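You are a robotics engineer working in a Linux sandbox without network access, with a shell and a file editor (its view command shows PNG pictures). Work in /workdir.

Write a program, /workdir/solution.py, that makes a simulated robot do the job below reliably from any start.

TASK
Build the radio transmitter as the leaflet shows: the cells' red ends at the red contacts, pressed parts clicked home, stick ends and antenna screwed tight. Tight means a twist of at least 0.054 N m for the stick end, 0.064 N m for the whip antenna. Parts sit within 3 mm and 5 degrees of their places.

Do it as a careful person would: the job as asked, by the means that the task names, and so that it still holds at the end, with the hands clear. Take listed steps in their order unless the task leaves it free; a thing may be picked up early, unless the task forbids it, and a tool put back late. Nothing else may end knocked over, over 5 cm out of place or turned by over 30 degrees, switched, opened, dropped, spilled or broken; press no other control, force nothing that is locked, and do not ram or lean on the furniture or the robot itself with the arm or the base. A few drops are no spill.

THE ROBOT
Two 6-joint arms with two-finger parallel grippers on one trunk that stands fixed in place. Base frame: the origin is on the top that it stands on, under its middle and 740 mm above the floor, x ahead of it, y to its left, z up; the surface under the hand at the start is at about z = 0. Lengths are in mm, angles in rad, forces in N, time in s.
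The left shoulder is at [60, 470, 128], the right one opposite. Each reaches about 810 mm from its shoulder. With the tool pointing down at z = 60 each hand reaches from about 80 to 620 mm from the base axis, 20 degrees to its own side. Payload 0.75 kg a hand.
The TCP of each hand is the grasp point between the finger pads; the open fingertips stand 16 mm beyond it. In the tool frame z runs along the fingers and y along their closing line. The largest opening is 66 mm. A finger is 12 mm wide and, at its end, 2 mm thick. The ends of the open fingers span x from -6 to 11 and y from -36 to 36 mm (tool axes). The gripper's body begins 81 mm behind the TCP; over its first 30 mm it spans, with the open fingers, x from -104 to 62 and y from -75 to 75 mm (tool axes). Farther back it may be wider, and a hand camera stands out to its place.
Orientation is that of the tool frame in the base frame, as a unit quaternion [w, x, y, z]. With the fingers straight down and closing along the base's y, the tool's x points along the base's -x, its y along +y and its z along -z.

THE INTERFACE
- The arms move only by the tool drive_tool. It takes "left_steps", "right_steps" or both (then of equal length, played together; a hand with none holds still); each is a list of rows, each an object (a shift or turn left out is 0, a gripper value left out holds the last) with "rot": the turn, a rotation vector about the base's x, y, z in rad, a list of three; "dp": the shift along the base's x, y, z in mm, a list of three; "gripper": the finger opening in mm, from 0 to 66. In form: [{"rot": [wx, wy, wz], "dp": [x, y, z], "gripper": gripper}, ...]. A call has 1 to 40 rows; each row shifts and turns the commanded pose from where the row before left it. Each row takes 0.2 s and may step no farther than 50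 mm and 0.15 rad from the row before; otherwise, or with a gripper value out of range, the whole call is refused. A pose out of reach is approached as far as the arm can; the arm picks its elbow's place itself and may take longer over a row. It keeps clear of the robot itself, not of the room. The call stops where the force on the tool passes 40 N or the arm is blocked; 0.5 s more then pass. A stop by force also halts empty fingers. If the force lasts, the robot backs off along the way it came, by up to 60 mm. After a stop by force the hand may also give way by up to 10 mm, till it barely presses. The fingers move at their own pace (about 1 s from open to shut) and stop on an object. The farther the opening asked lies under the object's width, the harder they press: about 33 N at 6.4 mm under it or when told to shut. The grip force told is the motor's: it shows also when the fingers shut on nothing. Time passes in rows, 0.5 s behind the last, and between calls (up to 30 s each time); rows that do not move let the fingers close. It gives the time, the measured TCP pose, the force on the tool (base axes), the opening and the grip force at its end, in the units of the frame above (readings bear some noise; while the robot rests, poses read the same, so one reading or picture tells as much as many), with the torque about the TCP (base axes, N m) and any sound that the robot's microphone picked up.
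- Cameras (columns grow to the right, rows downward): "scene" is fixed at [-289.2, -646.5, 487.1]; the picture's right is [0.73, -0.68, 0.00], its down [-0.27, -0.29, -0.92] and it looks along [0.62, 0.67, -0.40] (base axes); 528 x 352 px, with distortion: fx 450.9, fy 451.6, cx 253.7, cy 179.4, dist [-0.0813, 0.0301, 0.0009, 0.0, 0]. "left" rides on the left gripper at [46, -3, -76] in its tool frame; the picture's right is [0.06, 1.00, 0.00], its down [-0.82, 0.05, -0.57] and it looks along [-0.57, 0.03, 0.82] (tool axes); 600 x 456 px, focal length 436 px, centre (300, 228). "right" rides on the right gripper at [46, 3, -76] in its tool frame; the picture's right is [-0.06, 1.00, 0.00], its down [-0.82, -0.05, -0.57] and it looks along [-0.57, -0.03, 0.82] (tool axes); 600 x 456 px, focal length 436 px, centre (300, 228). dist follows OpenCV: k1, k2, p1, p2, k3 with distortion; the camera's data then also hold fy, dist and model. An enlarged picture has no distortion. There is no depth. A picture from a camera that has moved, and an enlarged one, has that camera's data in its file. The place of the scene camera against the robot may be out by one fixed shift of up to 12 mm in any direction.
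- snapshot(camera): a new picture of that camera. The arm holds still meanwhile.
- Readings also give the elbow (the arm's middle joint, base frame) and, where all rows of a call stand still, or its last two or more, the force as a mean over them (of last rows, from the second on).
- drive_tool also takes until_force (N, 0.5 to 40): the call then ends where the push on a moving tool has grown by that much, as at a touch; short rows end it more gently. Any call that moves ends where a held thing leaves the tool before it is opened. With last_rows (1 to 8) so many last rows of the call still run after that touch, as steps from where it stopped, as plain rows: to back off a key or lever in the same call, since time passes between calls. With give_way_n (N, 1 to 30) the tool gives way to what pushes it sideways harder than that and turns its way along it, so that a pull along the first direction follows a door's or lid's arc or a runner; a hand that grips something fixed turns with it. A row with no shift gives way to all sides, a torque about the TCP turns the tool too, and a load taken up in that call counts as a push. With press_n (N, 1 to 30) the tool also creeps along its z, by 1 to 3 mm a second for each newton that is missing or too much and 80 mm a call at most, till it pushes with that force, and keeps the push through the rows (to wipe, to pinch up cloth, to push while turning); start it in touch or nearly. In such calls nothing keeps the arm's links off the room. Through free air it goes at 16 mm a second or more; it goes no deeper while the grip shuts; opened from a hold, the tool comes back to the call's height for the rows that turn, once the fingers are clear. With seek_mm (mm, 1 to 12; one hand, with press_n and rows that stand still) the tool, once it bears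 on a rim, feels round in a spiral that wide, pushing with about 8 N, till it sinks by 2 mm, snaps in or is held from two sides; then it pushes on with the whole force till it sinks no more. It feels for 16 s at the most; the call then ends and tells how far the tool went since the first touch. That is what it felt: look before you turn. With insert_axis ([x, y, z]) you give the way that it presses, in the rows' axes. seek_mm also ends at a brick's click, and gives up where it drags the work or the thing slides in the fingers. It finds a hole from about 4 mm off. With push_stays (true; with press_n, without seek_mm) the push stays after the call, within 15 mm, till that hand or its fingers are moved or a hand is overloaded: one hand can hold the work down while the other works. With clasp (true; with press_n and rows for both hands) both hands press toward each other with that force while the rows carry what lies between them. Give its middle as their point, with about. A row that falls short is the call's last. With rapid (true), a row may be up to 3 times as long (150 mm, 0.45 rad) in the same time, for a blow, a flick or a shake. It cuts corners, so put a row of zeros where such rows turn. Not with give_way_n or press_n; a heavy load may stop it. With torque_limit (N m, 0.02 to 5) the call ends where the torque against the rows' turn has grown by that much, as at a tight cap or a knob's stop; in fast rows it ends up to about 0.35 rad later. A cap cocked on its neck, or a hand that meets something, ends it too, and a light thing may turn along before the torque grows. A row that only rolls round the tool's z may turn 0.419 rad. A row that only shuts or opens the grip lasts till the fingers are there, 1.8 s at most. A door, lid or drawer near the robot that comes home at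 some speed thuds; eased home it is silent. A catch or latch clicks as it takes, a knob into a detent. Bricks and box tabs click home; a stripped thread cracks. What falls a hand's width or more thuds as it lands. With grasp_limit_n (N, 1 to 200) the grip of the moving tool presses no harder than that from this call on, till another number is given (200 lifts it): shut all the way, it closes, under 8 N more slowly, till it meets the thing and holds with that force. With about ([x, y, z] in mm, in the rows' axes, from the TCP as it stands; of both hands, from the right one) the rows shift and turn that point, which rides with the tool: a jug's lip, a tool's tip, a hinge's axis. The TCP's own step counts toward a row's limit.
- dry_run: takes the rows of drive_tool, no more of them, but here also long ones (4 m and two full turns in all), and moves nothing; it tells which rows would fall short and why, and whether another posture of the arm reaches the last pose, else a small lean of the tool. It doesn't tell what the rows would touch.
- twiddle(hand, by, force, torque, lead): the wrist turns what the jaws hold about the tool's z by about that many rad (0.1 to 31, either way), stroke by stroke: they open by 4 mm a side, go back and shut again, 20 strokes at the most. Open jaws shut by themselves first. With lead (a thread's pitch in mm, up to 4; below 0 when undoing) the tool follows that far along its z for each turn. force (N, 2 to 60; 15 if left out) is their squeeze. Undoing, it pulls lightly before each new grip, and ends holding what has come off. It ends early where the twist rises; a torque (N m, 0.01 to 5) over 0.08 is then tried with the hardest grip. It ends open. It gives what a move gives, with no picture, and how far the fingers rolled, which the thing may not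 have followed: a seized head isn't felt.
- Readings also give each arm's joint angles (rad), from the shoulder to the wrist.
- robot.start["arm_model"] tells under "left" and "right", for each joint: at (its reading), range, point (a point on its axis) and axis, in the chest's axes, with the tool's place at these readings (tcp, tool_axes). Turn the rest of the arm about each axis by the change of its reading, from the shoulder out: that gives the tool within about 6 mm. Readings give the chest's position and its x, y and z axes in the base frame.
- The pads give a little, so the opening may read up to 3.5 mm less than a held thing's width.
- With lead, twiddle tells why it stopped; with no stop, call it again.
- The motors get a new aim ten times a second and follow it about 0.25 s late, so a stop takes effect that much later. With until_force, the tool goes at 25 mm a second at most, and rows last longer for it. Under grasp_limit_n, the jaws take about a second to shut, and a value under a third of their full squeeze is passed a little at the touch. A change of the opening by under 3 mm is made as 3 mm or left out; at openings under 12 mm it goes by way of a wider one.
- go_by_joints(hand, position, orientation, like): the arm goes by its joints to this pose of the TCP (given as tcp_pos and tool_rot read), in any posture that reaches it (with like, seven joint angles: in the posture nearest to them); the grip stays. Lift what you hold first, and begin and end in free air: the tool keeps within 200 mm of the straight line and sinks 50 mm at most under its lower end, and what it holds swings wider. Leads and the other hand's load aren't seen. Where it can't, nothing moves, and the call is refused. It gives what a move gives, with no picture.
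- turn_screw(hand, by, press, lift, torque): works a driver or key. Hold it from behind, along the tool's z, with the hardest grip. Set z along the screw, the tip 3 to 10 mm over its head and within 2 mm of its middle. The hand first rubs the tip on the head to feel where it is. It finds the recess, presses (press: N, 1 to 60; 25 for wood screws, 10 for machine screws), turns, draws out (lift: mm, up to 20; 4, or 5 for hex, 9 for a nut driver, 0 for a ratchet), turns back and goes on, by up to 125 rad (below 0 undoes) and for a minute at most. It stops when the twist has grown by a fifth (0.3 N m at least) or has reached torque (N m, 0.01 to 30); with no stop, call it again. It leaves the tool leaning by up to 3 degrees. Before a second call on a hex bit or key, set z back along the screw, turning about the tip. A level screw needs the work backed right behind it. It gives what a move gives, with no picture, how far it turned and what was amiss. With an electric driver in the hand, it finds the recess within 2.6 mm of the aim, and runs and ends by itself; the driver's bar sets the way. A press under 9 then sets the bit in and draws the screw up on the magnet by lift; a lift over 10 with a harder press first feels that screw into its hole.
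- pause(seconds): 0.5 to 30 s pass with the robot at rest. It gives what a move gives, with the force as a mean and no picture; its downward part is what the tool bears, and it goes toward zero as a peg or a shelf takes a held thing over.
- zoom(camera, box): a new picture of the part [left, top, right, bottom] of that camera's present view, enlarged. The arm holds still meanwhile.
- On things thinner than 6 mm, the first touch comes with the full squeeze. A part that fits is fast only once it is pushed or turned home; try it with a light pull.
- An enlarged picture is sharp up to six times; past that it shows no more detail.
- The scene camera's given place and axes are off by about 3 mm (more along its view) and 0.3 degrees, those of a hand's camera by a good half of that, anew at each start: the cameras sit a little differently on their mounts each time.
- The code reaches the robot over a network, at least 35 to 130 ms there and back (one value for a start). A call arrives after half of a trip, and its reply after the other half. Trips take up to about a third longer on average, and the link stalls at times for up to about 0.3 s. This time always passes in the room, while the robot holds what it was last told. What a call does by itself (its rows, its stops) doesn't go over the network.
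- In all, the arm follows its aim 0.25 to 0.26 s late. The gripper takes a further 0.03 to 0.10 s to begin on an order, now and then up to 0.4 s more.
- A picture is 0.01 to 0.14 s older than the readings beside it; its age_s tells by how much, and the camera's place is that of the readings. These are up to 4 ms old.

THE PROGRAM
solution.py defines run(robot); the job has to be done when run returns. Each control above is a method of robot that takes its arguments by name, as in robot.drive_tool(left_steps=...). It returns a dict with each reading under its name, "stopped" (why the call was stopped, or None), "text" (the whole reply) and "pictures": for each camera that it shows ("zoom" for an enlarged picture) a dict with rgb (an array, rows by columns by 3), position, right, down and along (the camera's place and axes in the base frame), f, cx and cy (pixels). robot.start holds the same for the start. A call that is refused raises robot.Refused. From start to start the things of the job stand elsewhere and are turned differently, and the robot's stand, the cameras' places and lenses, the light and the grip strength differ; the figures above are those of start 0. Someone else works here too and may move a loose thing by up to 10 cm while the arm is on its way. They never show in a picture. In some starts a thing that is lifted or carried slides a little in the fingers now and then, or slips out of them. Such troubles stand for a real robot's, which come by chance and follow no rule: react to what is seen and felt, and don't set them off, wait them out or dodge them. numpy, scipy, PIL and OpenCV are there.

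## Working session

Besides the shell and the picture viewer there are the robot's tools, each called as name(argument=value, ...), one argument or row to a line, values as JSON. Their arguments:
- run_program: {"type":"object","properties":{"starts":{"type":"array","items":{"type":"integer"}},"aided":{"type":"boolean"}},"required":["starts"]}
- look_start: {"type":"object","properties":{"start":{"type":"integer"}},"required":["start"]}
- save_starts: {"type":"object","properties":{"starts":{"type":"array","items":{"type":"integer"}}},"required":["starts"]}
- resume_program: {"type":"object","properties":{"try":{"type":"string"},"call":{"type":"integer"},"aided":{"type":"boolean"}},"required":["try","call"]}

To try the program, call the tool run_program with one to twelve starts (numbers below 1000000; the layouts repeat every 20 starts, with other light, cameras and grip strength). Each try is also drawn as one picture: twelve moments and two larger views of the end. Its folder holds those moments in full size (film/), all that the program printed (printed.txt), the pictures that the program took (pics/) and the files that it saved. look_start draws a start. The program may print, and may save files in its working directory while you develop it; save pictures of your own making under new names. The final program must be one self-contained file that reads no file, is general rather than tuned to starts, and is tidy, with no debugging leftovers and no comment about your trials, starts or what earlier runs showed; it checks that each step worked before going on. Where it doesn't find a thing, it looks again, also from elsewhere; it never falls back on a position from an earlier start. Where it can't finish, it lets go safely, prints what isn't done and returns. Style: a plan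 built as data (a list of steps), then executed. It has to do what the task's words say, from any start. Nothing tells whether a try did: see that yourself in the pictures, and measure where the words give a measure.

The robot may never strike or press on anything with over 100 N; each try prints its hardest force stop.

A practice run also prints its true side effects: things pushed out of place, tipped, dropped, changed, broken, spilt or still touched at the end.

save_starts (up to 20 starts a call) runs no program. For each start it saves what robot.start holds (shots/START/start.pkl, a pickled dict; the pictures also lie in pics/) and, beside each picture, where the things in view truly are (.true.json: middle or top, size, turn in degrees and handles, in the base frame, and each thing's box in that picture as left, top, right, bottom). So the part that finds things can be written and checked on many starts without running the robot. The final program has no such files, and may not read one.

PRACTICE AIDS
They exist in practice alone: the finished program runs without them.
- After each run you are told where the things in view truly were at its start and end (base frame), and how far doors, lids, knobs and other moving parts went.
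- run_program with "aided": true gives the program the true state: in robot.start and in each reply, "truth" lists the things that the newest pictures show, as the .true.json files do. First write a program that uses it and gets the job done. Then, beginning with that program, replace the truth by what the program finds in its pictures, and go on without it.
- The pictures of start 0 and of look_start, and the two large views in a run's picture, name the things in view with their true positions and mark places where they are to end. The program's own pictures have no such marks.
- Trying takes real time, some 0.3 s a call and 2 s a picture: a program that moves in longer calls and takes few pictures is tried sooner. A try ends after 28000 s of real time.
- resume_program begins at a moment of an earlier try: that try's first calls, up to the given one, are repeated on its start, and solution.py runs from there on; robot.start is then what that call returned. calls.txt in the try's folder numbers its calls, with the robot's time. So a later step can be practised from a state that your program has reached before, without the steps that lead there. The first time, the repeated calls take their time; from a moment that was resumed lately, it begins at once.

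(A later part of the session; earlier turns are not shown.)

run_program(
  starts=[185,186,187,188,189,190,191,192,193,194],
)

```text
start 185: the program ran to its end; ended at 1036 s after 878 calls; force stops 0; side effects: none; picture: runs/077_start185/film.png
truly, at the start (base frame, mm): transmitter case middle [286.0, 13.0, 22.0], turned 88.0 degrees; red gimbal middle [240.0, -171.0, 28.0], turned 101.0 degrees; blue gimbal middle [313.0, -167.0, 28.0], turned 108.0 degrees; face plate middle [355.0, 318.0, 19.0], turned 95.0 degrees; screen middle [191.0, 285.0, 12.0], turned -118.0 degrees; radio module middle [268.0, 182.0, 14.0], turned 3.0 degrees; stick end middle [252.0, -268.0, 12.0], turned 120.0 degrees; trim knob middle [383.0, -209.0, 13.0], turned 41.0 degrees; round cell middle [170.0, -202.0, 9.0], turned -180.0 degrees; stick end middle [300.0, -285.0, 12.0], turned -114.0 degrees; trim knob middle [168.0, -336.0, 8.0], turned 150.0 degrees; round cell middle [170.0, -281.0, 9.0], turned -164.0 degrees; whip antenna middle [399.0, -174.0, 40.0], turned 0.0 degrees; transmitter leaflet middle [562.0, 16.0, 133.0], turned -87.0 degrees; face plate tray middle [280.0, 256.0, 7.0], turned -84.0 degrees; gimbal tray middle [319.0, -244.0, 8.0], turned 0.0 degrees
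truly, at the end (base frame, mm): transmitter case middle [241.0, -36.0, 22.0], turned -180.0 degrees; red gimbal middle [291.0, -56.0, 28.0], turned 89.0 degrees; blue gimbal middle [191.0, -56.0, 28.0], turned 179.0 degrees; face plate middle [241.0, -36.0, 36.0], turned -180.0 degrees; screen middle [241.0, 0.0, 39.0], turned 0.0 degrees; stick end middle [291.0, -56.0, 52.0], turned -113.0 degrees; trim knob middle [315.0, -90.0, 43.0], turned 133.0 degrees; stick end middle [191.0, -56.0, 52.0], turned -23.0 degrees; trim knob middle [167.0, -90.0, 43.0], turned 83.0 degrees; whip antenna middle [241.0, -90.0, 71.0], turned -95.0 degrees; face plate tray middle [280.0, 258.0, 7.0], turned -85.0 degrees; gimbal tray middle [316.0, -246.0, 8.0], turned 0.0 degrees
the transmitter is built

start 186: the program ran to its end; ended at 1087 s after 913 calls; force stops 0; side effects: none; picture: runs/077_start186/film.png
truly, at the start (base frame, mm): transmitter case middle [342.0, 9.0, 22.0], turned -104.0 degrees; red gimbal middle [362.0, -174.0, 28.0], turned -88.0 degrees; blue gimbal middle [315.0, -329.0, 28.0], turned -89.0 degrees; face plate middle [357.0, 364.0, 20.0], turned -96.0 degrees; screen middle [240.0, 323.0, 12.0], turned -90.0 degrees; radio module middle [282.0, 197.0, 14.0], turned -23.0 degrees; stick end middle [319.0, -163.0, 11.0], turned -95.0 degrees; stick end middle [335.0, -254.0, 11.0], turned 151.0 degrees; trim knob middle [394.0, -372.0, 8.0], turned -38.0 degrees; round cell middle [238.0, -332.0, 14.0], turned 30.0 degrees; whip antenna middle [366.0, -319.0, 40.0], turned -89.0 degrees; gimbal tray middle [294.0, -241.0, 8.0], turned -88.0 degrees; transmitter leaflet middle [566.0, 62.0, 133.0], turned -88.0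 degrees; face plate tray middle [318.0, 277.0, 7.0], turned -90.0 degrees
truly, at the end (base frame, mm): transmitter case middle [253.0, -25.0, 22.0], turned 179.0 degrees; red gimbal middle [302.0, -46.0, 28.0], turned 89.0 degrees; blue gimbal middle [203.0, -45.0, 28.0], turned -2.0 degrees; face plate middle [253.0, -25.0, 36.0], turned 179.0 degrees; screen middle [254.0, 11.0, 39.0], turned -1.0 degrees; stick end middle [302.0, -46.0, 52.0], turned 138.0 degrees; trim knob middle [178.0, -78.0, 43.0], turned -115.0 degrees; stick end middle [203.0, -45.0, 52.0], turned 159.0 degrees; trim knob middle [326.0, -81.0, 43.0], turned -174.0 degrees; whip antenna middle [252.0, -79.0, 71.0], turned 180.0 degrees; face plate tray middle [318.0, 277.0, 7.0], turned -90.0 degrees; gimbal tray middle [290.0, -244.0, 8.0], turned -90.0 degrees
the transmitter is built

start 187: the program ran to its end; ended at 1119 s after 942 calls; force stops 0; side effects: none; picture: runs/077_start187/film.png
truly, at the start (base frame, mm): transmitter case middle [298.0, 8.0, 22.0], turned 177.0 degrees; red gimbal middle [392.0, -164.0, 28.0], turned 91.0 degrees; blue gimbal middle [411.0, -242.0, 28.0], turned -178.0 degrees; face plate middle [308.0, 299.0, 19.0], turned -76.0 degrees; screen middle [187.0, 316.0, 12.0], turned -76.0 degrees; radio module middle [211.0, 224.0, 14.0], turned -76.0 degrees; stick end middle [290.0, -112.0, 6.0], turned 102.0 degrees; stick end middle [348.0, -160.0, 11.0], turned 3.0 degrees; trim knob middle [384.0, -373.0, 8.0], turned -125.0 degrees; round cell middle [225.0, -312.0, 14.0], turned -81.0 degrees; whip antenna middle [390.0, -325.0, 40.0], turned -90.0 degrees; gimbal tray middle [320.0, -245.0, 8.0], turned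 -90.0 degrees; transmitter leaflet middle [561.0, 2.0, 133.0], turned -91.0 degrees; face plate tray middle [273.0, 291.0, 7.0], turned -76.0 degrees
truly, at the end (base frame, mm): transmitter case middle [249.0, -8.0, 22.0], turned 179.0 degrees; red gimbal middle [298.0, -29.0, 28.0], turned 179.0 degrees; blue gimbal middle [198.0, -27.0, 28.0], turned -2.0 degrees; face plate middle [249.0, -8.0, 36.0], turned 178.0 degrees; screen middle [250.0, 28.0, 39.0], turned 178.0 degrees; stick end middle [198.0, -27.0, 52.0], turned 19.0 degrees; trim knob middle [173.0, -60.0, 43.0], turned -93.0 degrees; stick end middle [298.0, -29.0, 52.0], turned 175.0 degrees; trim knob middle [321.0, -64.0, 43.0], turned -99.0 degrees; whip antenna middle [247.0, -62.0, 71.0], turned -27.0 degrees; face plate tray middle [273.0, 291.0, 7.0], turned -76.0 degrees; gimbal tray middle [318.0, -246.0, 8.0], turned -91.0 degrees
second cell: the cell has moved
the transmitter is built

start 188: the program ran to its end; ended at 1489 s after 1230 calls; force stops 0; side effects: none; picture: runs/077_start188/film.png
truly, at the start (base frame, mm): transmitter case middle [265.0, 18.0, 22.0], turned -73.0 degrees; red gimbal middle [370.0, -179.0, 28.0], turned -90.0 degrees; blue gimbal middle [377.0, -250.0, 28.0], turned -139.0 degrees; face plate middle [352.0, 331.0, 20.0], turned 161.0 degrees; screen middle [198.0, 319.0, 12.0], turned -115.0 degrees; radio module middle [217.0, 202.0, 14.0], turned 55.0 degrees; stick end middle [228.0, -117.0, 6.0], turned 97.0 degrees; trim knob middle [203.0, -157.0, 13.0], turned 14.0 degrees; round cell middle [227.0, -193.0, 19.0], turned -90.0 degrees; stick end middle [258.0, -231.0, 12.0], turned -120.0 degrees; trim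 knob middle [270.0, -187.0, 13.0], turned 10.0 degrees; round cell middle [108.0, -266.0, 9.0], turned 90.0 degrees; whip antenna middle [370.0, -325.0, 40.0], turned -90.0 degrees; gimbal tray middle [300.0, -245.0, 8.0], turned -90.0 degrees; face plate tray middle [284.0, 278.0, 7.0], turned -98.0 degrees; transmitter leaflet middle [549.0, -79.0, 133.0], turned -90.0 degrees
truly, at the end (base frame, mm): transmitter case middle [296.0, -11.0, 22.0], turned -179.0 degrees; red gimbal middle [346.0, -30.0, 28.0], turned 1.0 degrees; blue gimbal middle [246.0, -32.0, 28.0], turned 1.0 degrees; face plate middle [296.0, -11.0, 36.0], turned -179.0 degrees; screen middle [295.0, 25.0, 39.0], turned -179.0 degrees; stick end middle [246.0, -32.0, 52.0], turned -22.0 degrees; trim knob middle [223.0, -66.0, 43.0], turned -55.0 degrees; stick end middle [346.0, -30.0, 52.0], turned 113.0 degrees; trim knob middle [371.0, -63.0, 43.0], turned -35.0 degrees; whip antenna middle [297.0, -65.0, 71.0], turned -179.0 degrees; face plate tray middle [284.0, 278.0, 7.0], turned -98.0 degrees; gimbal tray middle [297.0, -247.0, 8.0], turned -91.0 degrees
first stick end: the stick end slipped out of the fingers
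first stick end: the stick end slipped out of the fingers
second stick end: the fingers don't get hold of the stick end
second stick end: the fingers don't get hold of the stick end
second stick end: the stick end slipped out of the fingers
the transmitter is built

start 189: the program ran to its end; ended at 1049 s after 896 calls; force stops 0; side effects: none; picture: runs/077_start189/film.png
truly, at the start (base frame, mm): transmitter case middle [307.0, -17.0, 22.0], turned -5.0 degrees; red gimbal middle [371.0, -166.0, 28.0], turned -78.0 degrees; blue gimbal middle [388.0, -244.0, 28.0], turned -78.0 degrees; face plate middle [310.0, 242.0, 19.0], turned -110.0 degrees; screen middle [208.0, 302.0, 12.0], turned -107.0 degrees; radio module middle [184.0, 240.0, 14.0], turned -1.0 degrees; stick end middle [307.0, -118.0, 6.0], turned -79.0 degrees; trim knob middle [228.0, -209.0, 13.0], turned 95.0 degrees; round cell middle [171.0, -213.0, 9.0], turned -70.0 degrees; stick end middle [324.0, -235.0, 12.0], turned -132.0 degrees; trim knob middle [315.0, -185.0, 13.0], turned 142.0 degrees; round cell middle [174.0, -346.0, 9.0], turned 120.0 degrees; whip antenna middle [403.0, -309.0, 40.0], turned -78.0 degrees; gimbal tray middle [317.0, -246.0, 8.0], turned -78.0 degrees; transmitter leaflet middle [575.0, 10.0, 133.0], turned -89.0 degrees; face plate tray middle [270.0, 237.0, 7.0], turned -107.0 degrees
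truly, at the end (base frame, mm): transmitter case middle [254.0, -15.0, 22.0], turned -180.0 degrees; red gimbal middle [304.0, -35.0, 28.0], turned 90.0 degrees; blue gimbal middle [204.0, -35.0, 28.0], turned 89.0 degrees; face plate middle [254.0, -15.0, 36.0], turned -180.0 degrees; screen middle [254.0, 21.0, 39.0], turned 0.0 degrees; stick end middle [204.0, -35.0, 52.0], turned -24.0 degrees; trim knob middle [328.0, -69.0, 43.0], turned 140.0 degrees; stick end middle [304.0, -35.0, 52.0], turned 0.0 degrees; trim knob middle [180.0, -69.0, 43.0], turned -152.0 degrees; whip antenna middle [254.0, -69.0, 71.0], turned 33.0 degrees; face plate tray middle [270.0, 237.0, 7.0], turned -107.0 degrees; gimbal tray middle [313.0, -246.0, 8.0], turned -79.0 degrees
the transmitter is built

start 190: the program ran to its end; ended at 1117 s after 875 calls; force stops 0; side effects: none; picture: runs/077_start190/film.png
truly, at the start (base frame, mm): transmitter case middle [246.0, 11.0, 22.0], turned -85.0 degrees; red gimbal middle [333.0, -194.0, 28.0], turned 165.0 degrees; blue gimbal middle [320.0, -259.0, 28.0], turned -90.0 degrees; face plate middle [285.0, 254.0, 19.0], turned -96.0 degrees; screen middle [176.0, 311.0, 12.0], turned -96.0 degrees; radio module middle [173.0, 182.0, 14.0], turned -60.0 degrees; stick end middle [250.0, -167.0, 16.0], turned -90.0 degrees; trim knob middle [313.0, -373.0, 8.0], turned 116.0 degrees; round cell middle [219.0, -115.0, 9.0], turned -1.0 degrees; stick end middle [250.0, -215.0, 16.0], turned -90.0 degrees; trim knob middle [350.0, -316.0, 13.0], turned -5.0 degrees; whip antenna middle [320.0, -325.0, 40.0], turned -90.0 degrees; transmitter leaflet middle [502.0, 4.0, 133.0], turned -89.0 degrees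; gimbal tray middle [250.0, -245.0, 8.0], turned -90.0 degrees; face plate tray middle [249.0, 258.0, 7.0], turned -96.0 degrees
truly, at the end (base frame, mm): transmitter case middle [201.0, -8.0, 22.0], turned -150.0 degrees; red gimbal middle [255.0, 0.0, 28.0], turned -61.0 degrees; blue gimbal middle [168.0, -50.0, 28.0], turned -61.0 degrees; face plate middle [201.0, -8.0, 36.0], turned -150.0 degrees; screen middle [183.0, 23.0, 39.0], turned 30.0 degrees; stick end middle [255.0, 0.0, 52.0], turned 142.0 degrees; trim knob middle [292.0, -18.0, 43.0], turned 165.0 degrees; stick end middle [168.0, -50.0, 52.0], turned -106.0 degrees; trim knob middle [164.0, -92.0, 43.0], turned -46.0 degrees; whip antenna middle [228.0, -55.0, 71.0], turned -131.0 degrees; face plate tray middle [249.0, 258.0, 7.0], turned -96.0 degrees; gimbal tray middle [244.0, -254.0, 8.0], turned -90.0 degrees
the transmitter is built

start 191: the program ran to its end; ended at 969 s after 822 calls; force stops 0; side effects: none; picture: runs/077_start191/film.png
truly, at the start (base frame, mm): transmitter case middle [273.0, 84.0, 22.0], turned 29.0 degrees; red gimbal middle [411.0, -154.0, 28.0], turned -91.0 degrees; blue gimbal middle [409.0, -234.0, 28.0], turned -91.0 degrees; face plate middle [387.0, 331.0, 19.0], turned -100.0 degrees; screen middle [279.0, 363.0, 12.0], turned -154.0 degrees; stick end middle [342.0, -140.0, 16.0], turned -91.0 degrees; trim knob middle [294.0, -172.0, 13.0], turned -118.0 degrees; round cell middle [241.0, -120.0, 18.0], turned -7.0 degrees; stick end middle [348.0, -218.0, 11.0], turned 11.0 degrees; trim knob middle [333.0, -180.0, 13.0], turned 6.0 degrees; round cell middle [299.0, -212.0, 15.0], turned 159.0 degrees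; whip antenna middle [408.0, -300.0, 40.0], turned -91.0 degrees; gimbal tray middle [340.0, -218.0, 8.0], turned -91.0 degrees; transmitter leaflet middle [619.0, 40.0, 133.0], turned -88.0 degrees; face plate tray middle [352.0, 337.0, 7.0], turned -100.0 degrees
truly, at the end (base frame, mm): transmitter case middle [250.0, -15.0, 22.0], turned 177.0 degrees; red gimbal middle [299.0, -37.0, 28.0], turned 176.0 degrees; blue gimbal middle [199.0, -32.0, 28.0], turned 87.0 degrees; face plate middle [250.0, -15.0, 36.0], turned 177.0 degrees; screen middle [252.0, 21.0, 39.0], turned 176.0 degrees; stick end middle [199.0, -32.0, 52.0], turned 41.0 degrees; trim knob middle [321.0, -72.0, 43.0], turned -140.0 degrees; stick end middle [299.0, -37.0, 52.0], turned -162.0 degrees; trim knob middle [173.0, -65.0, 43.0], turned -134.0 degrees; whip antenna middle [247.0, -68.0, 71.0], turned 15.0 degrees; face plate tray middle [352.0, 337.0, 7.0], turned -100.0 degrees; gimbal tray middle [335.0, -223.0, 8.0], turned -92.0 degrees
the transmitter is built

start 192: the program ran to its end; ended at 976 s after 852 calls; force stops 0; side effects: none; picture: runs/077_start192/film.png
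truly, at the start (base frame, mm): transmitter case middle [385.0, 53.0, 22.0], turned -112.0 degrees; red gimbal middle [427.0, -151.0, 28.0], turned -93.0 degrees; blue gimbal middle [430.0, -212.0, 28.0], turned -89.0 degrees; face plate middle [410.0, 312.0, 19.0], turned -88.0 degrees; screen middle [294.0, 353.0, 12.0], turned -88.0 degrees; radio module middle [300.0, 258.0, 14.0], turned -88.0 degrees; stick end middle [358.0, -122.0, 16.0], turned -89.0 degrees; trim knob middle [400.0, -260.0, 13.0], turned 106.0 degrees; round cell middle [256.0, -99.0, 18.0], turned -28.0 degrees; stick end middle [359.0, -170.0, 16.0], turned -89.0 degrees; trim knob middle [269.0, -269.0, 13.0], turned 123.0 degrees; round cell middle [291.0, -190.0, 17.0], turned -76.0 degrees; whip antenna middle [431.0, -278.0, 40.0], turned -89.0 degrees; gimbal tray middle [359.0, -200.0, 8.0], turned -89.0 degrees; face plate tray middle [374.0, 311.0, 7.0], turned -88.0 degrees; transmitter leaflet middle [624.0, 90.0, 133.0], turned -90.0 degrees
truly, at the end (base frame, mm): transmitter case middle [246.0, -4.0, 22.0], turned -180.0 degrees; red gimbal middle [296.0, -23.0, 28.0], turned -90.0 degrees; blue gimbal middle [196.0, -24.0, 28.0], turned 89.0 degrees; face plate middle [246.0, -4.0, 36.0], turned -180.0 degrees; screen middle [246.0, 32.0, 39.0], turned 1.0 degrees; stick end middle [296.0, -23.0, 52.0], turned -44.0 degrees; trim knob middle [320.0, -57.0, 43.0], turned -132.0 degrees; stick end middle [196.0, -24.0, 52.0], turned -20.0 degrees; trim knob middle [172.0, -58.0, 43.0], turned 142.0 degrees; whip antenna middle [246.0, -58.0, 71.0], turned -175.0 degrees; face plate tray middle [374.0, 311.0, 7.0], turned -88.0 degrees; gimbal tray middle [351.0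, -208.0, 8.0], turned -88.0 degrees
blue gimbal: the blue gimbal has moved
the transmitter is built

start 193: the program ran to its end; ended at 1082 s after 923 calls; force stops 0; side effects: none; picture: runs/077_start193/film.png
truly, at the start (base frame, mm): transmitter case middle [348.0, 36.0, 22.0], turned 0.0 degrees; red gimbal middle [380.0, -206.0, 28.0], turned -105.0 degrees; blue gimbal middle [336.0, -282.0, 28.0], turned -79.0 degrees; face plate middle [338.0, 321.0, 20.0], turned 75.0 degrees; screen middle [196.0, 327.0, 12.0], turned 98.0 degrees; radio module middle [213.0, 219.0, 14.0], turned -92.0 degrees; stick end middle [354.0, -116.0, 6.0], turned -64.0 degrees; trim knob middle [431.0, -286.0, 8.0], turned -99.0 degrees; round cell middle [161.0, -144.0, 9.0], turned 133.0 degrees; stick end middle [273.0, -214.0, 11.0], turned 135.0 degrees; trim knob middle [339.0, -171.0, 13.0], turned 102.0 degrees; round cell middle [211.0, -284.0, 19.0], turned -105.0 degrees; whip antenna middle [342.0, -348.0, 40.0], turned -105.0 degrees; gimbal tray middle [295.0, -252.0, 8.0], turned -105.0 degrees; transmitter leaflet middle [560.0, 20.0, 133.0], turned -89.0 degrees; face plate tray middle [291.0, 266.0, 7.0], turned -92.0 degrees
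truly, at the end (base frame, mm): transmitter case middle [253.0, -15.0, 22.0], turned 178.0 degrees; red gimbal middle [302.0, -36.0, 28.0], turned -3.0 degrees; blue gimbal middle [202.0, -33.0, 28.0], turned -3.0 degrees; face plate middle [253.0, -15.0, 36.0], turned 178.0 degrees; screen middle [254.0, 21.0, 39.0], turned 178.0 degrees; stick end middle [202.0, -33.0, 52.0], turned -24.0 degrees; trim knob middle [325.0, -71.0, 43.0], turned -104.0 degrees; stick end middle [302.0, -36.0, 52.0], turned -48.0 degrees; trim knob middle [177.0, -66.0, 43.0], turned -176.0 degrees; whip antenna middle [251.0, -69.0, 71.0], turned -111.0 degrees; face plate tray middle [289.0, 266.0, 7.0], turned -92.0 degrees; gimbal tray middle [292.0, -253.0, 8.0], turned -106.0 degrees
red gimbal: the red gimbal slipped out of the fingers
the transmitter is built

start 194: the program ran to its end; ended at 1020 s after 857 calls; force stops 0; side effects: none; picture: runs/077_start194/film.png
truly, at the start (base frame, mm): transmitter case middle [368.0, 73.0, 22.0], turned -165.0 degrees; red gimbal middle [452.0, -161.0, 28.0], turned -90.0 degrees; blue gimbal middle [348.0, -258.0, 28.0], turned -13.0 degrees; face plate middle [369.0, 321.0, 19.0], turned -101.0 degrees; screen middle [260.0, 422.0, 12.0], turned 56.0 degrees; radio module middle [238.0, 331.0, 14.0], turned -12.0 degrees; stick end middle [351.0, -130.0, 12.0], turned 84.0 degrees; trim knob middle [483.0, -266.0, 13.0], turned -79.0 degrees; round cell middle [220.0, -176.0, 9.0], turned 175.0 degrees; stick end middle [369.0, -199.0, 12.0], turned -111.0 degrees; trim knob middle [242.0, -320.0, 8.0], turned -140.0 degrees; round cell middle [222.0, -265.0, 9.0], turned -3.0 degrees; whip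 antenna middle [452.0, -307.0, 40.0], turned -90.0 degrees; gimbal tray middle [382.0, -227.0, 8.0], turned -90.0 degrees; face plate tray middle [334.0, 328.0, 7.0], turned -101.0 degrees; transmitter leaflet middle [626.0, 20.0, 133.0], turned -90.0 degrees
truly, at the end (base frame, mm): transmitter case middle [242.0, -17.0, 22.0], turned 179.0 degrees; red gimbal middle [291.0, -37.0, 28.0], turned 179.0 degrees; blue gimbal middle [191.0, -36.0, 28.0], turned 179.0 degrees; face plate middle [242.0, -17.0, 36.0], turned 179.0 degrees; screen middle [242.0, 19.0, 39.0], turned -1.0 degrees; stick end middle [291.0, -37.0, 52.0], turned -179.0 degrees; trim knob middle [167.0, -70.0, 43.0], turned 53.0 degrees; stick end middle [191.0, -36.0, 52.0], turned 67.0 degrees; trim knob middle [315.0, -72.0, 43.0], turned 180.0 degrees; whip antenna middle [241.0, -71.0, 71.0], turned -26.0 degrees; face plate tray middle [333.0, 328.0, 7.0], turned -101.0 degrees; gimbal tray middle [379.0, -228.0, 8.0], turned -91.0 degrees
red gimbal: the red gimbal slipped out of the fingers
the transmitter is built
```

```bash
cd /workdir/dev; cat seats.py; python3 seats.py <<'EOF'
truly, at the end (base frame, mm): transmitter case middle [241.0, -36.0, 22.0], turned -180.0 degrees; red gimbal middle [291.0, -56.0, 28.0], turned 89.0 degrees; blue gimbal middle [191.0, -56.0, 28.0], turned 179.0 degrees; face plate middle [241.0, -36.0, 36.0], turned -180.0 degrees; screen middle [241.0, 0.0, 39.0], turned 0.0 degrees; stick end middle [291.0, -56.0, 52.0], turned -113.0 degrees; trim knob middle [315.0, -90.0, 43.0], turned 133.0 degrees; stick end middle [191.0, -56.0, 52.0], turned -23.0 degrees; trim knob middle [167.0, -90.0, 43.0], turned 83.0 degrees; whip antenna middle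 [241.0, -90.0, 71.0], turned -95.0 degrees
truly, at the end (base frame, mm): transmitter case middle [253.0, -25.0, 22.0], turned 179.0 degrees; red gimbal middle [302.0, -46.0, 28.0], turned 89.0 degrees; blue gimbal middle [203.0, -45.0, 28.0], turned -2.0 degrees; face plate middle [253.0, -25.0, 36.0], turned 179.0 degrees; screen middle [254.0, 11.0, 39.0], turned -1.0 degrees; stick end middle [302.0, -46.0, 52.0], turned 138.0 degrees; trim knob middle [178.0, -78.0, 43.0], turned -115.0 degrees; stick end middle [203.0, -45.0, 52.0], turned 159.0 degrees; trim knob middle [326.0, -81.0, 43.0], turned -174.0 degrees; whip antenna middle [252.0, -79.0, 71.0], turned 180.0 degrees
truly, at the end (base frame, mm): transmitter case middle [249.0, -8.0, 22.0], turned 179.0 degrees; red gimbal middle [298.0, -29.0, 28.0], turned 179.0 degrees; blue gimbal middle [198.0, -27.0, 28.0], turned -2.0 degrees; face plate middle [249.0, -8.0, 36.0], turned 178.0 degrees; screen middle [250.0, 28.0, 39.0], turned 178.0 degrees; stick end middle [198.0, -27.0, 52.0], turned 19.0 degrees; trim knob middle [173.0, -60.0, 43.0], turned -93.0 degrees; stick end middle [298.0, -29.0, 52.0], turned 175.0 degrees; trim knob middle [321.0, -64.0, 43.0], turned -99.0 degrees; whip antenna middle [247.0, -62.0, 71.0], turned -27.0 degrees
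truly, at the end (base frame, mm): transmitter case middle [296.0, -11.0, 22.0], turned -179.0 degrees; red gimbal middle [346.0, -30.0, 28.0], turned 1.0 degrees; blue gimbal middle [246.0, -32.0, 28.0], turned 1.0 degrees; face plate middle [296.0, -11.0, 36.0], turned -179.0 degrees; screen middle [295.0, 25.0, 39.0], turned -179.0 degrees; stick end middle [246.0, -32.0, 52.0], turned -22.0 degrees; trim knob middle [223.0, -66.0, 43.0], turned -55.0 degrees; stick end middle [346.0, -30.0, 52.0], turned 113.0 degrees; trim knob middle [371.0, -63.0, 43.0], turned -35.0 degrees; whip antenna middle [297.0, -65.0, 71.0], turned -179.0 degrees
truly, at the end (base frame, mm): transmitter case middle [254.0, -15.0, 22.0], turned -180.0 degrees; red gimbal middle [304.0, -35.0, 28.0], turned 90.0 degrees; blue gimbal middle [204.0, -35.0, 28.0], turned 89.0 degrees; face plate middle [254.0, -15.0, 36.0], turned -180.0 degrees; screen middle [254.0, 21.0, 39.0], turned 0.0 degrees; stick end middle [204.0, -35.0, 52.0], turned -24.0 degrees; trim knob middle [328.0, -69.0, 43.0], turned 140.0 degrees; stick end middle [304.0, -35.0, 52.0], turned 0.0 degrees; trim knob middle [180.0, -69.0, 43.0], turned -152.0 degrees; whip antenna middle [254.0, -69.0, 71.0], turned 33.0 degrees
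truly, at the end (base frame, mm): transmitter case middle [201.0, -8.0, 22.0], turned -150.0 degrees; red gimbal middle [255.0, 0.0, 28.0], turned -61.0 degrees; blue gimbal middle [168.0, -50.0, 28.0], turned -61.0 degrees; face plate middle [201.0, -8.0, 36.0], turned -150.0 degrees; screen middle [183.0, 23.0, 39.0], turned 30.0 degrees; stick end middle [255.0, 0.0, 52.0], turned 142.0 degrees; trim knob middle [292.0, -18.0, 43.0], turned 165.0 degrees; stick end middle [168.0, -50.0, 52.0], turned -106.0 degrees; trim knob middle [164.0, -92.0, 43.0], turned -46.0 degrees; whip antenna middle [228.0, -55.0, 71.0], turned -131.0 degrees
truly, at the end (base frame, mm): transmitter case middle [250.0, -15.0, 22.0], turned 177.0 degrees; red gimbal middle [299.0, -37.0, 28.0], turned 176.0 degrees; blue gimbal middle [199.0, -32.0, 28.0], turned 87.0 degrees; face plate middle [250.0, -15.0, 36.0], turned 177.0 degrees; screen middle [252.0, 21.0, 39.0], turned 176.0 degrees; stick end middle [199.0, -32.0, 52.0], turned 41.0 degrees; trim knob middle [321.0, -72.0, 43.0], turned -140.0 degrees; stick end middle [299.0, -37.0, 52.0], turned -162.0 degrees; trim knob middle [173.0, -65.0, 43.0], turned -134.0 degrees; whip antenna middle [247.0, -68.0, 71.0], turned 15.0 degrees
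truly, at the end (base frame, mm): transmitter case middle [246.0, -4.0, 22.0], turned -180.0 degrees; red gimbal middle [296.0, -23.0, 28.0], turned -90.0 degrees; blue gimbal middle [196.0, -24.0, 28.0], turned 89.0 degrees; face plate middle [246.0, -4.0, 36.0], turned -180.0 degrees; screen middle [246.0, 32.0, 39.0], turned 1.0 degrees; stick end middle [296.0, -23.0, 52.0], turned -44.0 degrees; trim knob middle [320.0, -57.0, 43.0], turned -132.0 degrees; stick end middle [196.0, -24.0, 52.0], turned -20.0 degrees; trim knob middle [172.0, -58.0, 43.0], turned 142.0 degrees; whip antenna middle [246.0, -58.0, 71.0], turned -175.0 degrees
truly, at the end (base frame, mm): transmitter case middle [253.0, -15.0, 22.0], turned 178.0 degrees; red gimbal middle [302.0, -36.0, 28.0], turned -3.0 degrees; blue gimbal middle [202.0, -33.0, 28.0], turned -3.0 degrees; face plate middle [253.0, -15.0, 36.0], turned 178.0 degrees; screen middle [254.0, 21.0, 39.0], turned 178.0 degrees; stick end middle [202.0, -33.0, 52.0], turned -24.0 degrees; trim knob middle [325.0, -71.0, 43.0], turned -104.0 degrees; stick end middle [302.0, -36.0, 52.0], turned -48.0 degrees; trim knob middle [177.0, -66.0, 43.0], turned -176.0 degrees; whip antenna middle [251.0, -69.0, 71.0], turned -111.0 degrees
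truly, at the end (base frame, mm): transmitter case middle [242.0, -17.0, 22.0], turned 179.0 degrees; red gimbal middle [291.0, -37.0, 28.0], turned 179.0 degrees; blue gimbal middle [191.0, -36.0, 28.0], turned 179.0 degrees; face plate middle [242.0, -17.0, 36.0], turned 179.0 degrees; screen middle [242.0, 19.0, 39.0], turned -1.0 degrees; stick end middle [291.0, -37.0, 52.0], turned -179.0 degrees; trim knob middle [167.0, -70.0, 43.0], turned 53.0 degrees; stick end middle [191.0, -36.0, 52.0], turned 67.0 degrees; trim knob middle [315.0, -72.0, 43.0], turned 180.0 degrees; whip antenna middle [241.0, -71.0, 71.0], turned -26.0 degrees
EOF
cat cellsheet.py endsheet.py; python3 endsheet.py 077; cp ../pics/a.png ../pics/end077.png; python3 cellsheet.py 077; cp ../pics/a.png ../pics/cells077.png
```

```text
import re, sys, numpy as np
SEATS = {'red gimbal': [(-50, 20, 28)], 'blue gimbal': [(50, 20, 28)], 'face plate': [(0, 0, 36)], 'screen': [(0, -36, 39)],
         'stick end': [(-50, 20, 52), (50, 20, 52)], 'trim knob': [(-74, 54, 43), (74, 54, 43)], 'whip antenna': [(0, 54, 71)]}
for line in sys.stdin:
    items = [(m[0].strip(), np.array(eval(m[1])), float(m[2])) for m in re.findall(r'([a-z ]+) middle (\[.*?\]), turned (\S+)', line)]
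    if not items: continue
    _, c, a = next(i for i in items if 'case' in i[0]); a = np.radians(a)
    R = np.array([[np.cos(a), np.sin(a), 0], [-np.sin(a), np.cos(a), 0], [0, 0, 1]])
    e = [(min(np.linalg.norm(R @ (p - (*c[:2], 0)) - s) for s in SEATS[n]), n) for n, p, t in items if n in SEATS]
    print(line[:3], len(e), 'worst %.1f %s' % max(e))
tru 9 worst 0.0 trim knob
tru 9 worst 0.9 stick end
tru 9 worst 1.3 trim knob
tru 9 worst 0.7 trim knob
tru 9 worst 0.0 trim knob
tru 9 worst 0.8 stick end
tru 9 worst 0.9 whip antenna
tru 9 worst 1.0 trim knob
tru 9 worst 0.8 stick end
tru 9 worst 1.1 stick end
import sys, glob, os, cv2, numpy as np
run = sys.argv[1]
tiles = []
for d in sorted(glob.glob('/workdir/runs/%s_start*' % run)):
    fs = sorted(glob.glob(d + '/pics/*.png'), key=lambda f: int(os.path.basename(f).split('_')[0]))
    best = (0, None)
    for f in fs:
        if 'scene' in f or 'zoom' in f: continue
        im = cv2.imread(f); h = cv2.cvtColor(im, cv2.COLOR_BGR2HSV)
        H, S, V = [h[..., k].astype(int) for k in range(3)]
        cell = ((H > 45) & (H < 72) & (S > 110) & (V > 90)).sum()
        orange = ((H > 7) & (H < 17) & (S > 170) & (V > 110)).sum()
        pcb = ((H > 66) & (H < 90) & (S > 120) & (V < 130)).sum()
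        s = min(cell, 16000) * (pcb > 3000) * (1 + (orange > 1500))
        if s >= best[0]: best = (s, f)
    im = cv2.resize(cv2.imread(best[1]), (480, 365), interpolation=cv2.INTER_AREA)
    cv2.putText(im, d.split('start')[-1] + ' ' + os.path.basename(best[1])[:-4], (5, 22), 0, 0.7, (0, 0, 255), 2)
    tiles.append(im)
while len(tiles) % 4: tiles.append(np.zeros_like(tiles[0]))
cv2.imwrite('/workdir/pics/a.png', np.vstack([np.hstack(tiles[i:i+4]) for i in range(0, len(tiles), 4)]))
import sys, glob, os, cv2, numpy as np
run = sys.argv[1]
tiles = []
for d in sorted(glob.glob('/workdir/runs/%s_start*' % run)):
    fs = sorted(glob.glob(d + '/pics/*_right.png'), key=lambda f: int(os.path.basename(f).split('_')[0]))
    im = cv2.imread(fs[-int(sys.argv[2]) if len(sys.argv) > 2 else -1])
    im = cv2.resize(im, (480, 365), interpolation=cv2.INTER_AREA)
    cv2.putText(im, d.split('start')[-1], (5, 22), 0, 0.8, (0, 0, 255), 2)
    tiles.append(im)
while len(tiles) % 4: tiles.append(np.zeros_like(tiles[0]))
cv2.imwrite('/workdir/pics/a.png', np.vstack([np.hstack(tiles[i:i+4]) for i in range(0, len(tiles), 4)]))
```

View /workdir/pics/end077.png

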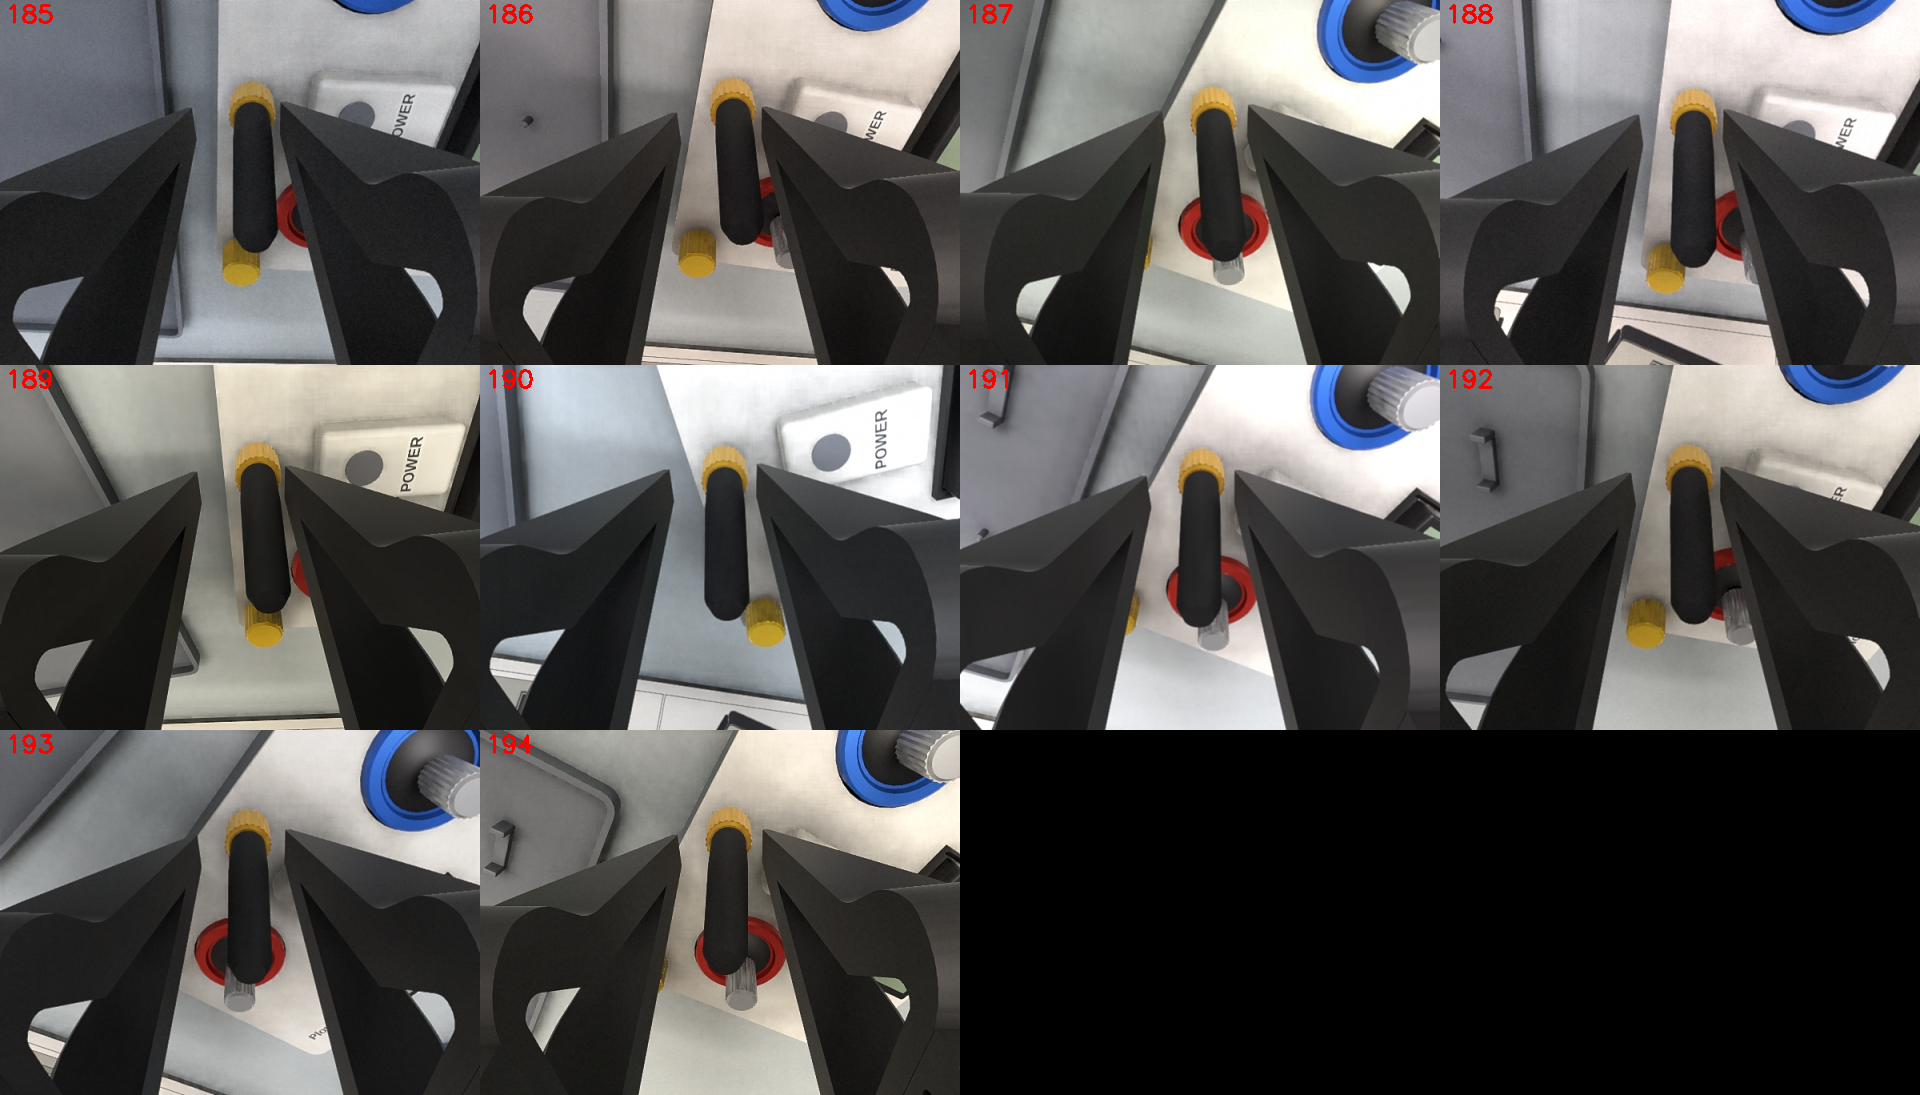

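View /workdir/pics/cells077.png

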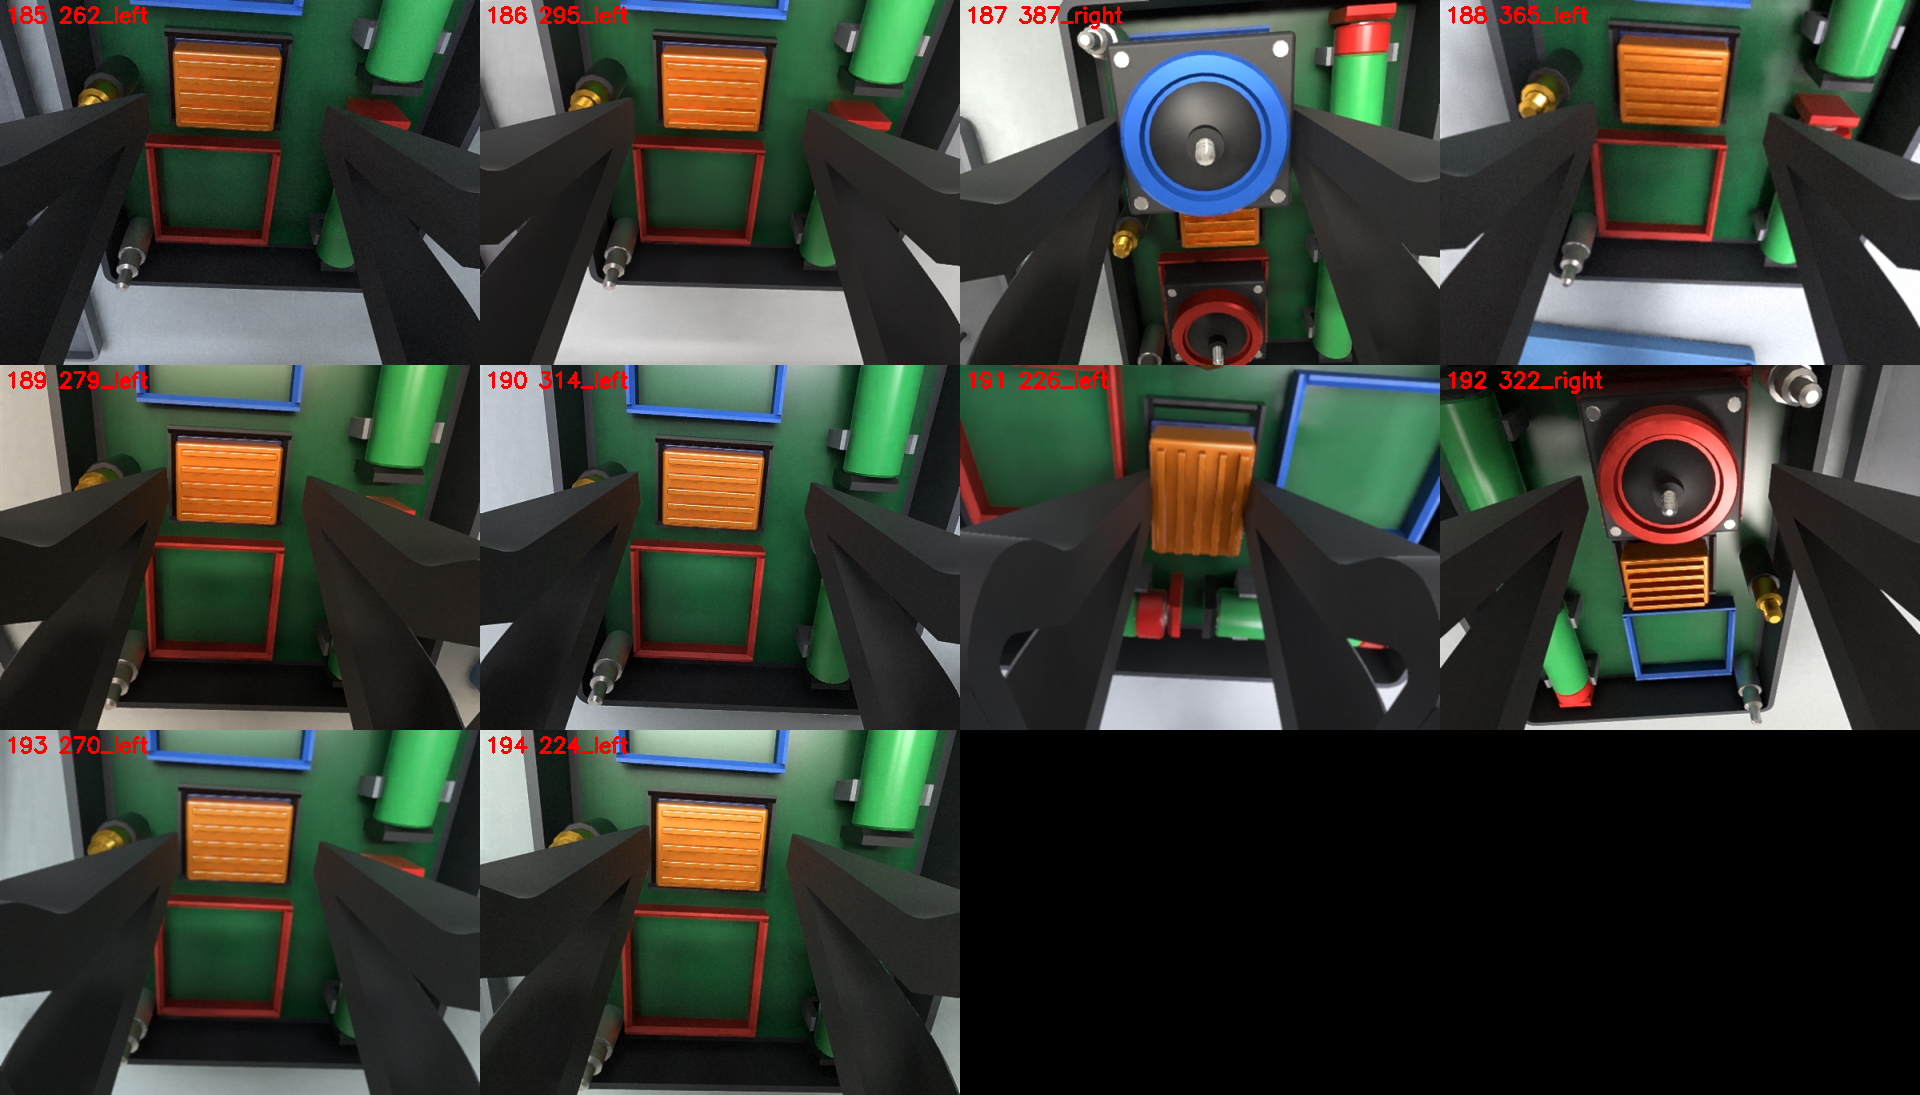

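```bash
cd /workdir/dev; ls ../runs/077_start191/pics/*.png | xargs -n1 basename | sort -n | awk -F_ '$1>226 && $1<330' | tr '\n' ' '; echo
python3 - <<'EOF'
import glob,os,cv2,numpy as np
d='/workdir/runs/077_start191/pics/'
fs=[f for f in sorted(glob.glob(d+'*.png'),key=lambda f:int(os.path.basename(f).split('_')[0])) if 226<int(os.path.basename(f).split('_')[0])<330]
fs=fs[:4]+fs[-4:]
t=[]
for f in fs:
    im=cv2.resize(cv2.imread(f),(400,304)); cv2.putText(im,os.path.basename(f),(5,22),0,0.7,(0,0,255),2); t.append(im)
cv2.imwrite('/workdir/pics/b.png',np.vstack([np.hstack(t[:4]),np.hstack(t[4:])]))
EOF
cmp /workdir/solution.py /workdir/runs/077_start185/solution.py && echo "same file as tried"
python3 - <<'EOF'
import ast,glob
def funcs(p):
    src='\n'.join(l for l in open(p).read().splitlines() if not l.rstrip().endswith('# dev'))
    out={}
    for n in ast.walk(ast.parse(src)):
        if isinstance(n,ast.FunctionDef) and n.name in('screw_on','regrip','stroke','twist','lean','grip'): out[n.name]=ast.dump(n)
    return out
a=funcs('/workdir/solution.py'); b=funcs(sorted(glob.glob('/workdir/runs/065_start*/solution.py'))[0])
print({k:a[k]==b.get(k) for k in a})
EOF
grep -n -i -E "\b(start [0-9]|starts|trial|tried|earlier|debug|practice|run [0-9])\b" /workdir/solution.py; grep -n "print(" /workdir/solution.py; tail -55 /workdir/solution.py
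```

```text
246_left.png 247_zoom.png 252_right.png 254_zoom.png 257_zoom.png 267_zoom.png 268_right.png 272_zoom.png 273_right.png 293_right.png 294_zoom.png 297_zoom.png 300_zoom.png 310_zoom.png 311_right.png 315_zoom.png 316_right.png 
same file as tried
{'lean': True, 'twist': True, 'grip': True, 'screw_on': True, 'regrip': True, 'stroke': True}
1333:        starts = [(kind, at) for kind in kinds for _, at in kind.spots([view], 2, level)] + [(kinds[0], guess)]
1350:            for (kind, at), shift in product(starts, shifts):
2092:            print("%s: %s" % (step.name, trouble))
2102:    print("not done: " + ", ".join(step.name for step in todo) if todo else "the transmitter is built")
        for arm in self.busy, self.other(self.busy):
            if arm.held:
                self.put_aside(arm)
            self.park(arm)


# ---------------------------------------------------------------- the plan


class Step:
    def __init__(self, name, action, **details):
        self.name, self.action, self.details = name, action, details


PLAN = [
    Step("look round with the left hand", Builder.learn, side="left"),
    Step("look round with the right hand", Builder.learn, side="right"),
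    Step("set the case within reach", Builder.settle_case, margin=10),
    Step("first cell", Builder.click_in, kind=CELL, seat=flat(-42, -38, 10.3), force=12),
    Step("second cell", Builder.click_in, kind=CELL, seat=flat(42, -38, 10.3), force=12),
    Step("radio module", Builder.click_in, kind=MODULE, seat=flat(0, 16, 6.5), force=15),
    Step("red gimbal", Builder.lay_in, kind=RED, seat=flat(-50, 20, 6.5)),
    Step("blue gimbal", Builder.lay_in, kind=BLUE, seat=flat(50, 20, 6.5)),
    Step("face plate", Builder.click_in, kind=PLATE, seat=flat(0, 0, 30), force=34),
    Step("screen", Builder.click_in, kind=SCREEN, seat=flat(0, -36, 33.1), force=7),
    Step("first trim knob", Builder.click_in, kind=KNOB, seat=flat(-74, 54, 35), force=20),
    Step("second trim knob", Builder.click_in, kind=KNOB, seat=flat(74, 54, 35), force=20),
    Step("first stick end", Builder.screw_on, kind=STICK, seat=flat(-50, 20, 42.1), torque=0.054),
    Step("second stick end", Builder.screw_on, kind=STICK, seat=flat(50, 20, 42.1), torque=0.054),
    Step("whip antenna", Builder.screw_on, kind=ANTENNA, seat=flat(0, 54, 35.1), torque=0.064),
]
CLEAR_HANDS = Step("clear the hands", Builder.withdraw)
TRIES = 6


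def carry_out(builder, step, refusal):
    """Does one step, again after a trouble. False if it can't be done."""
    for attempt in range(TRIES):
        try:
            if attempt and step is not CLEAR_HANDS:
                builder.regroup(thorough=attempt > 1)
            step.action(builder, **step.details)
            return True
        except (Trouble, refusal, ValueError, cv2.error) as trouble:
            print("%s: %s" % (step.name, trouble))
    return False


def run(robot):
    builder, todo = Builder(robot), list(PLAN)
    while todo and carry_out(builder, todo[0], robot.Refused):
        todo.pop(0)
    if not carry_out(builder, CLEAR_HANDS, robot.Refused):
        todo.append(CLEAR_HANDS)
    print("not done: " + ", ".join(step.name for step in todo) if todo else "the transmitter is built")
```

View /workdir/pics/b.png

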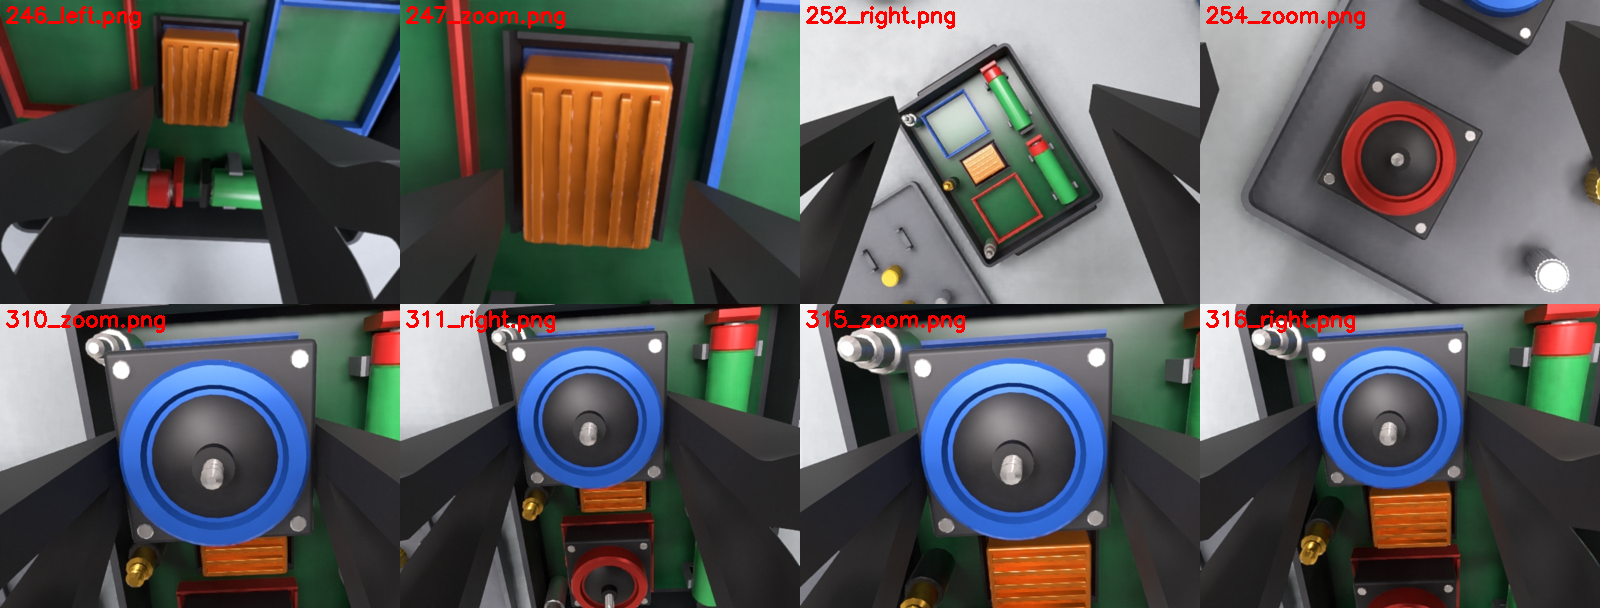

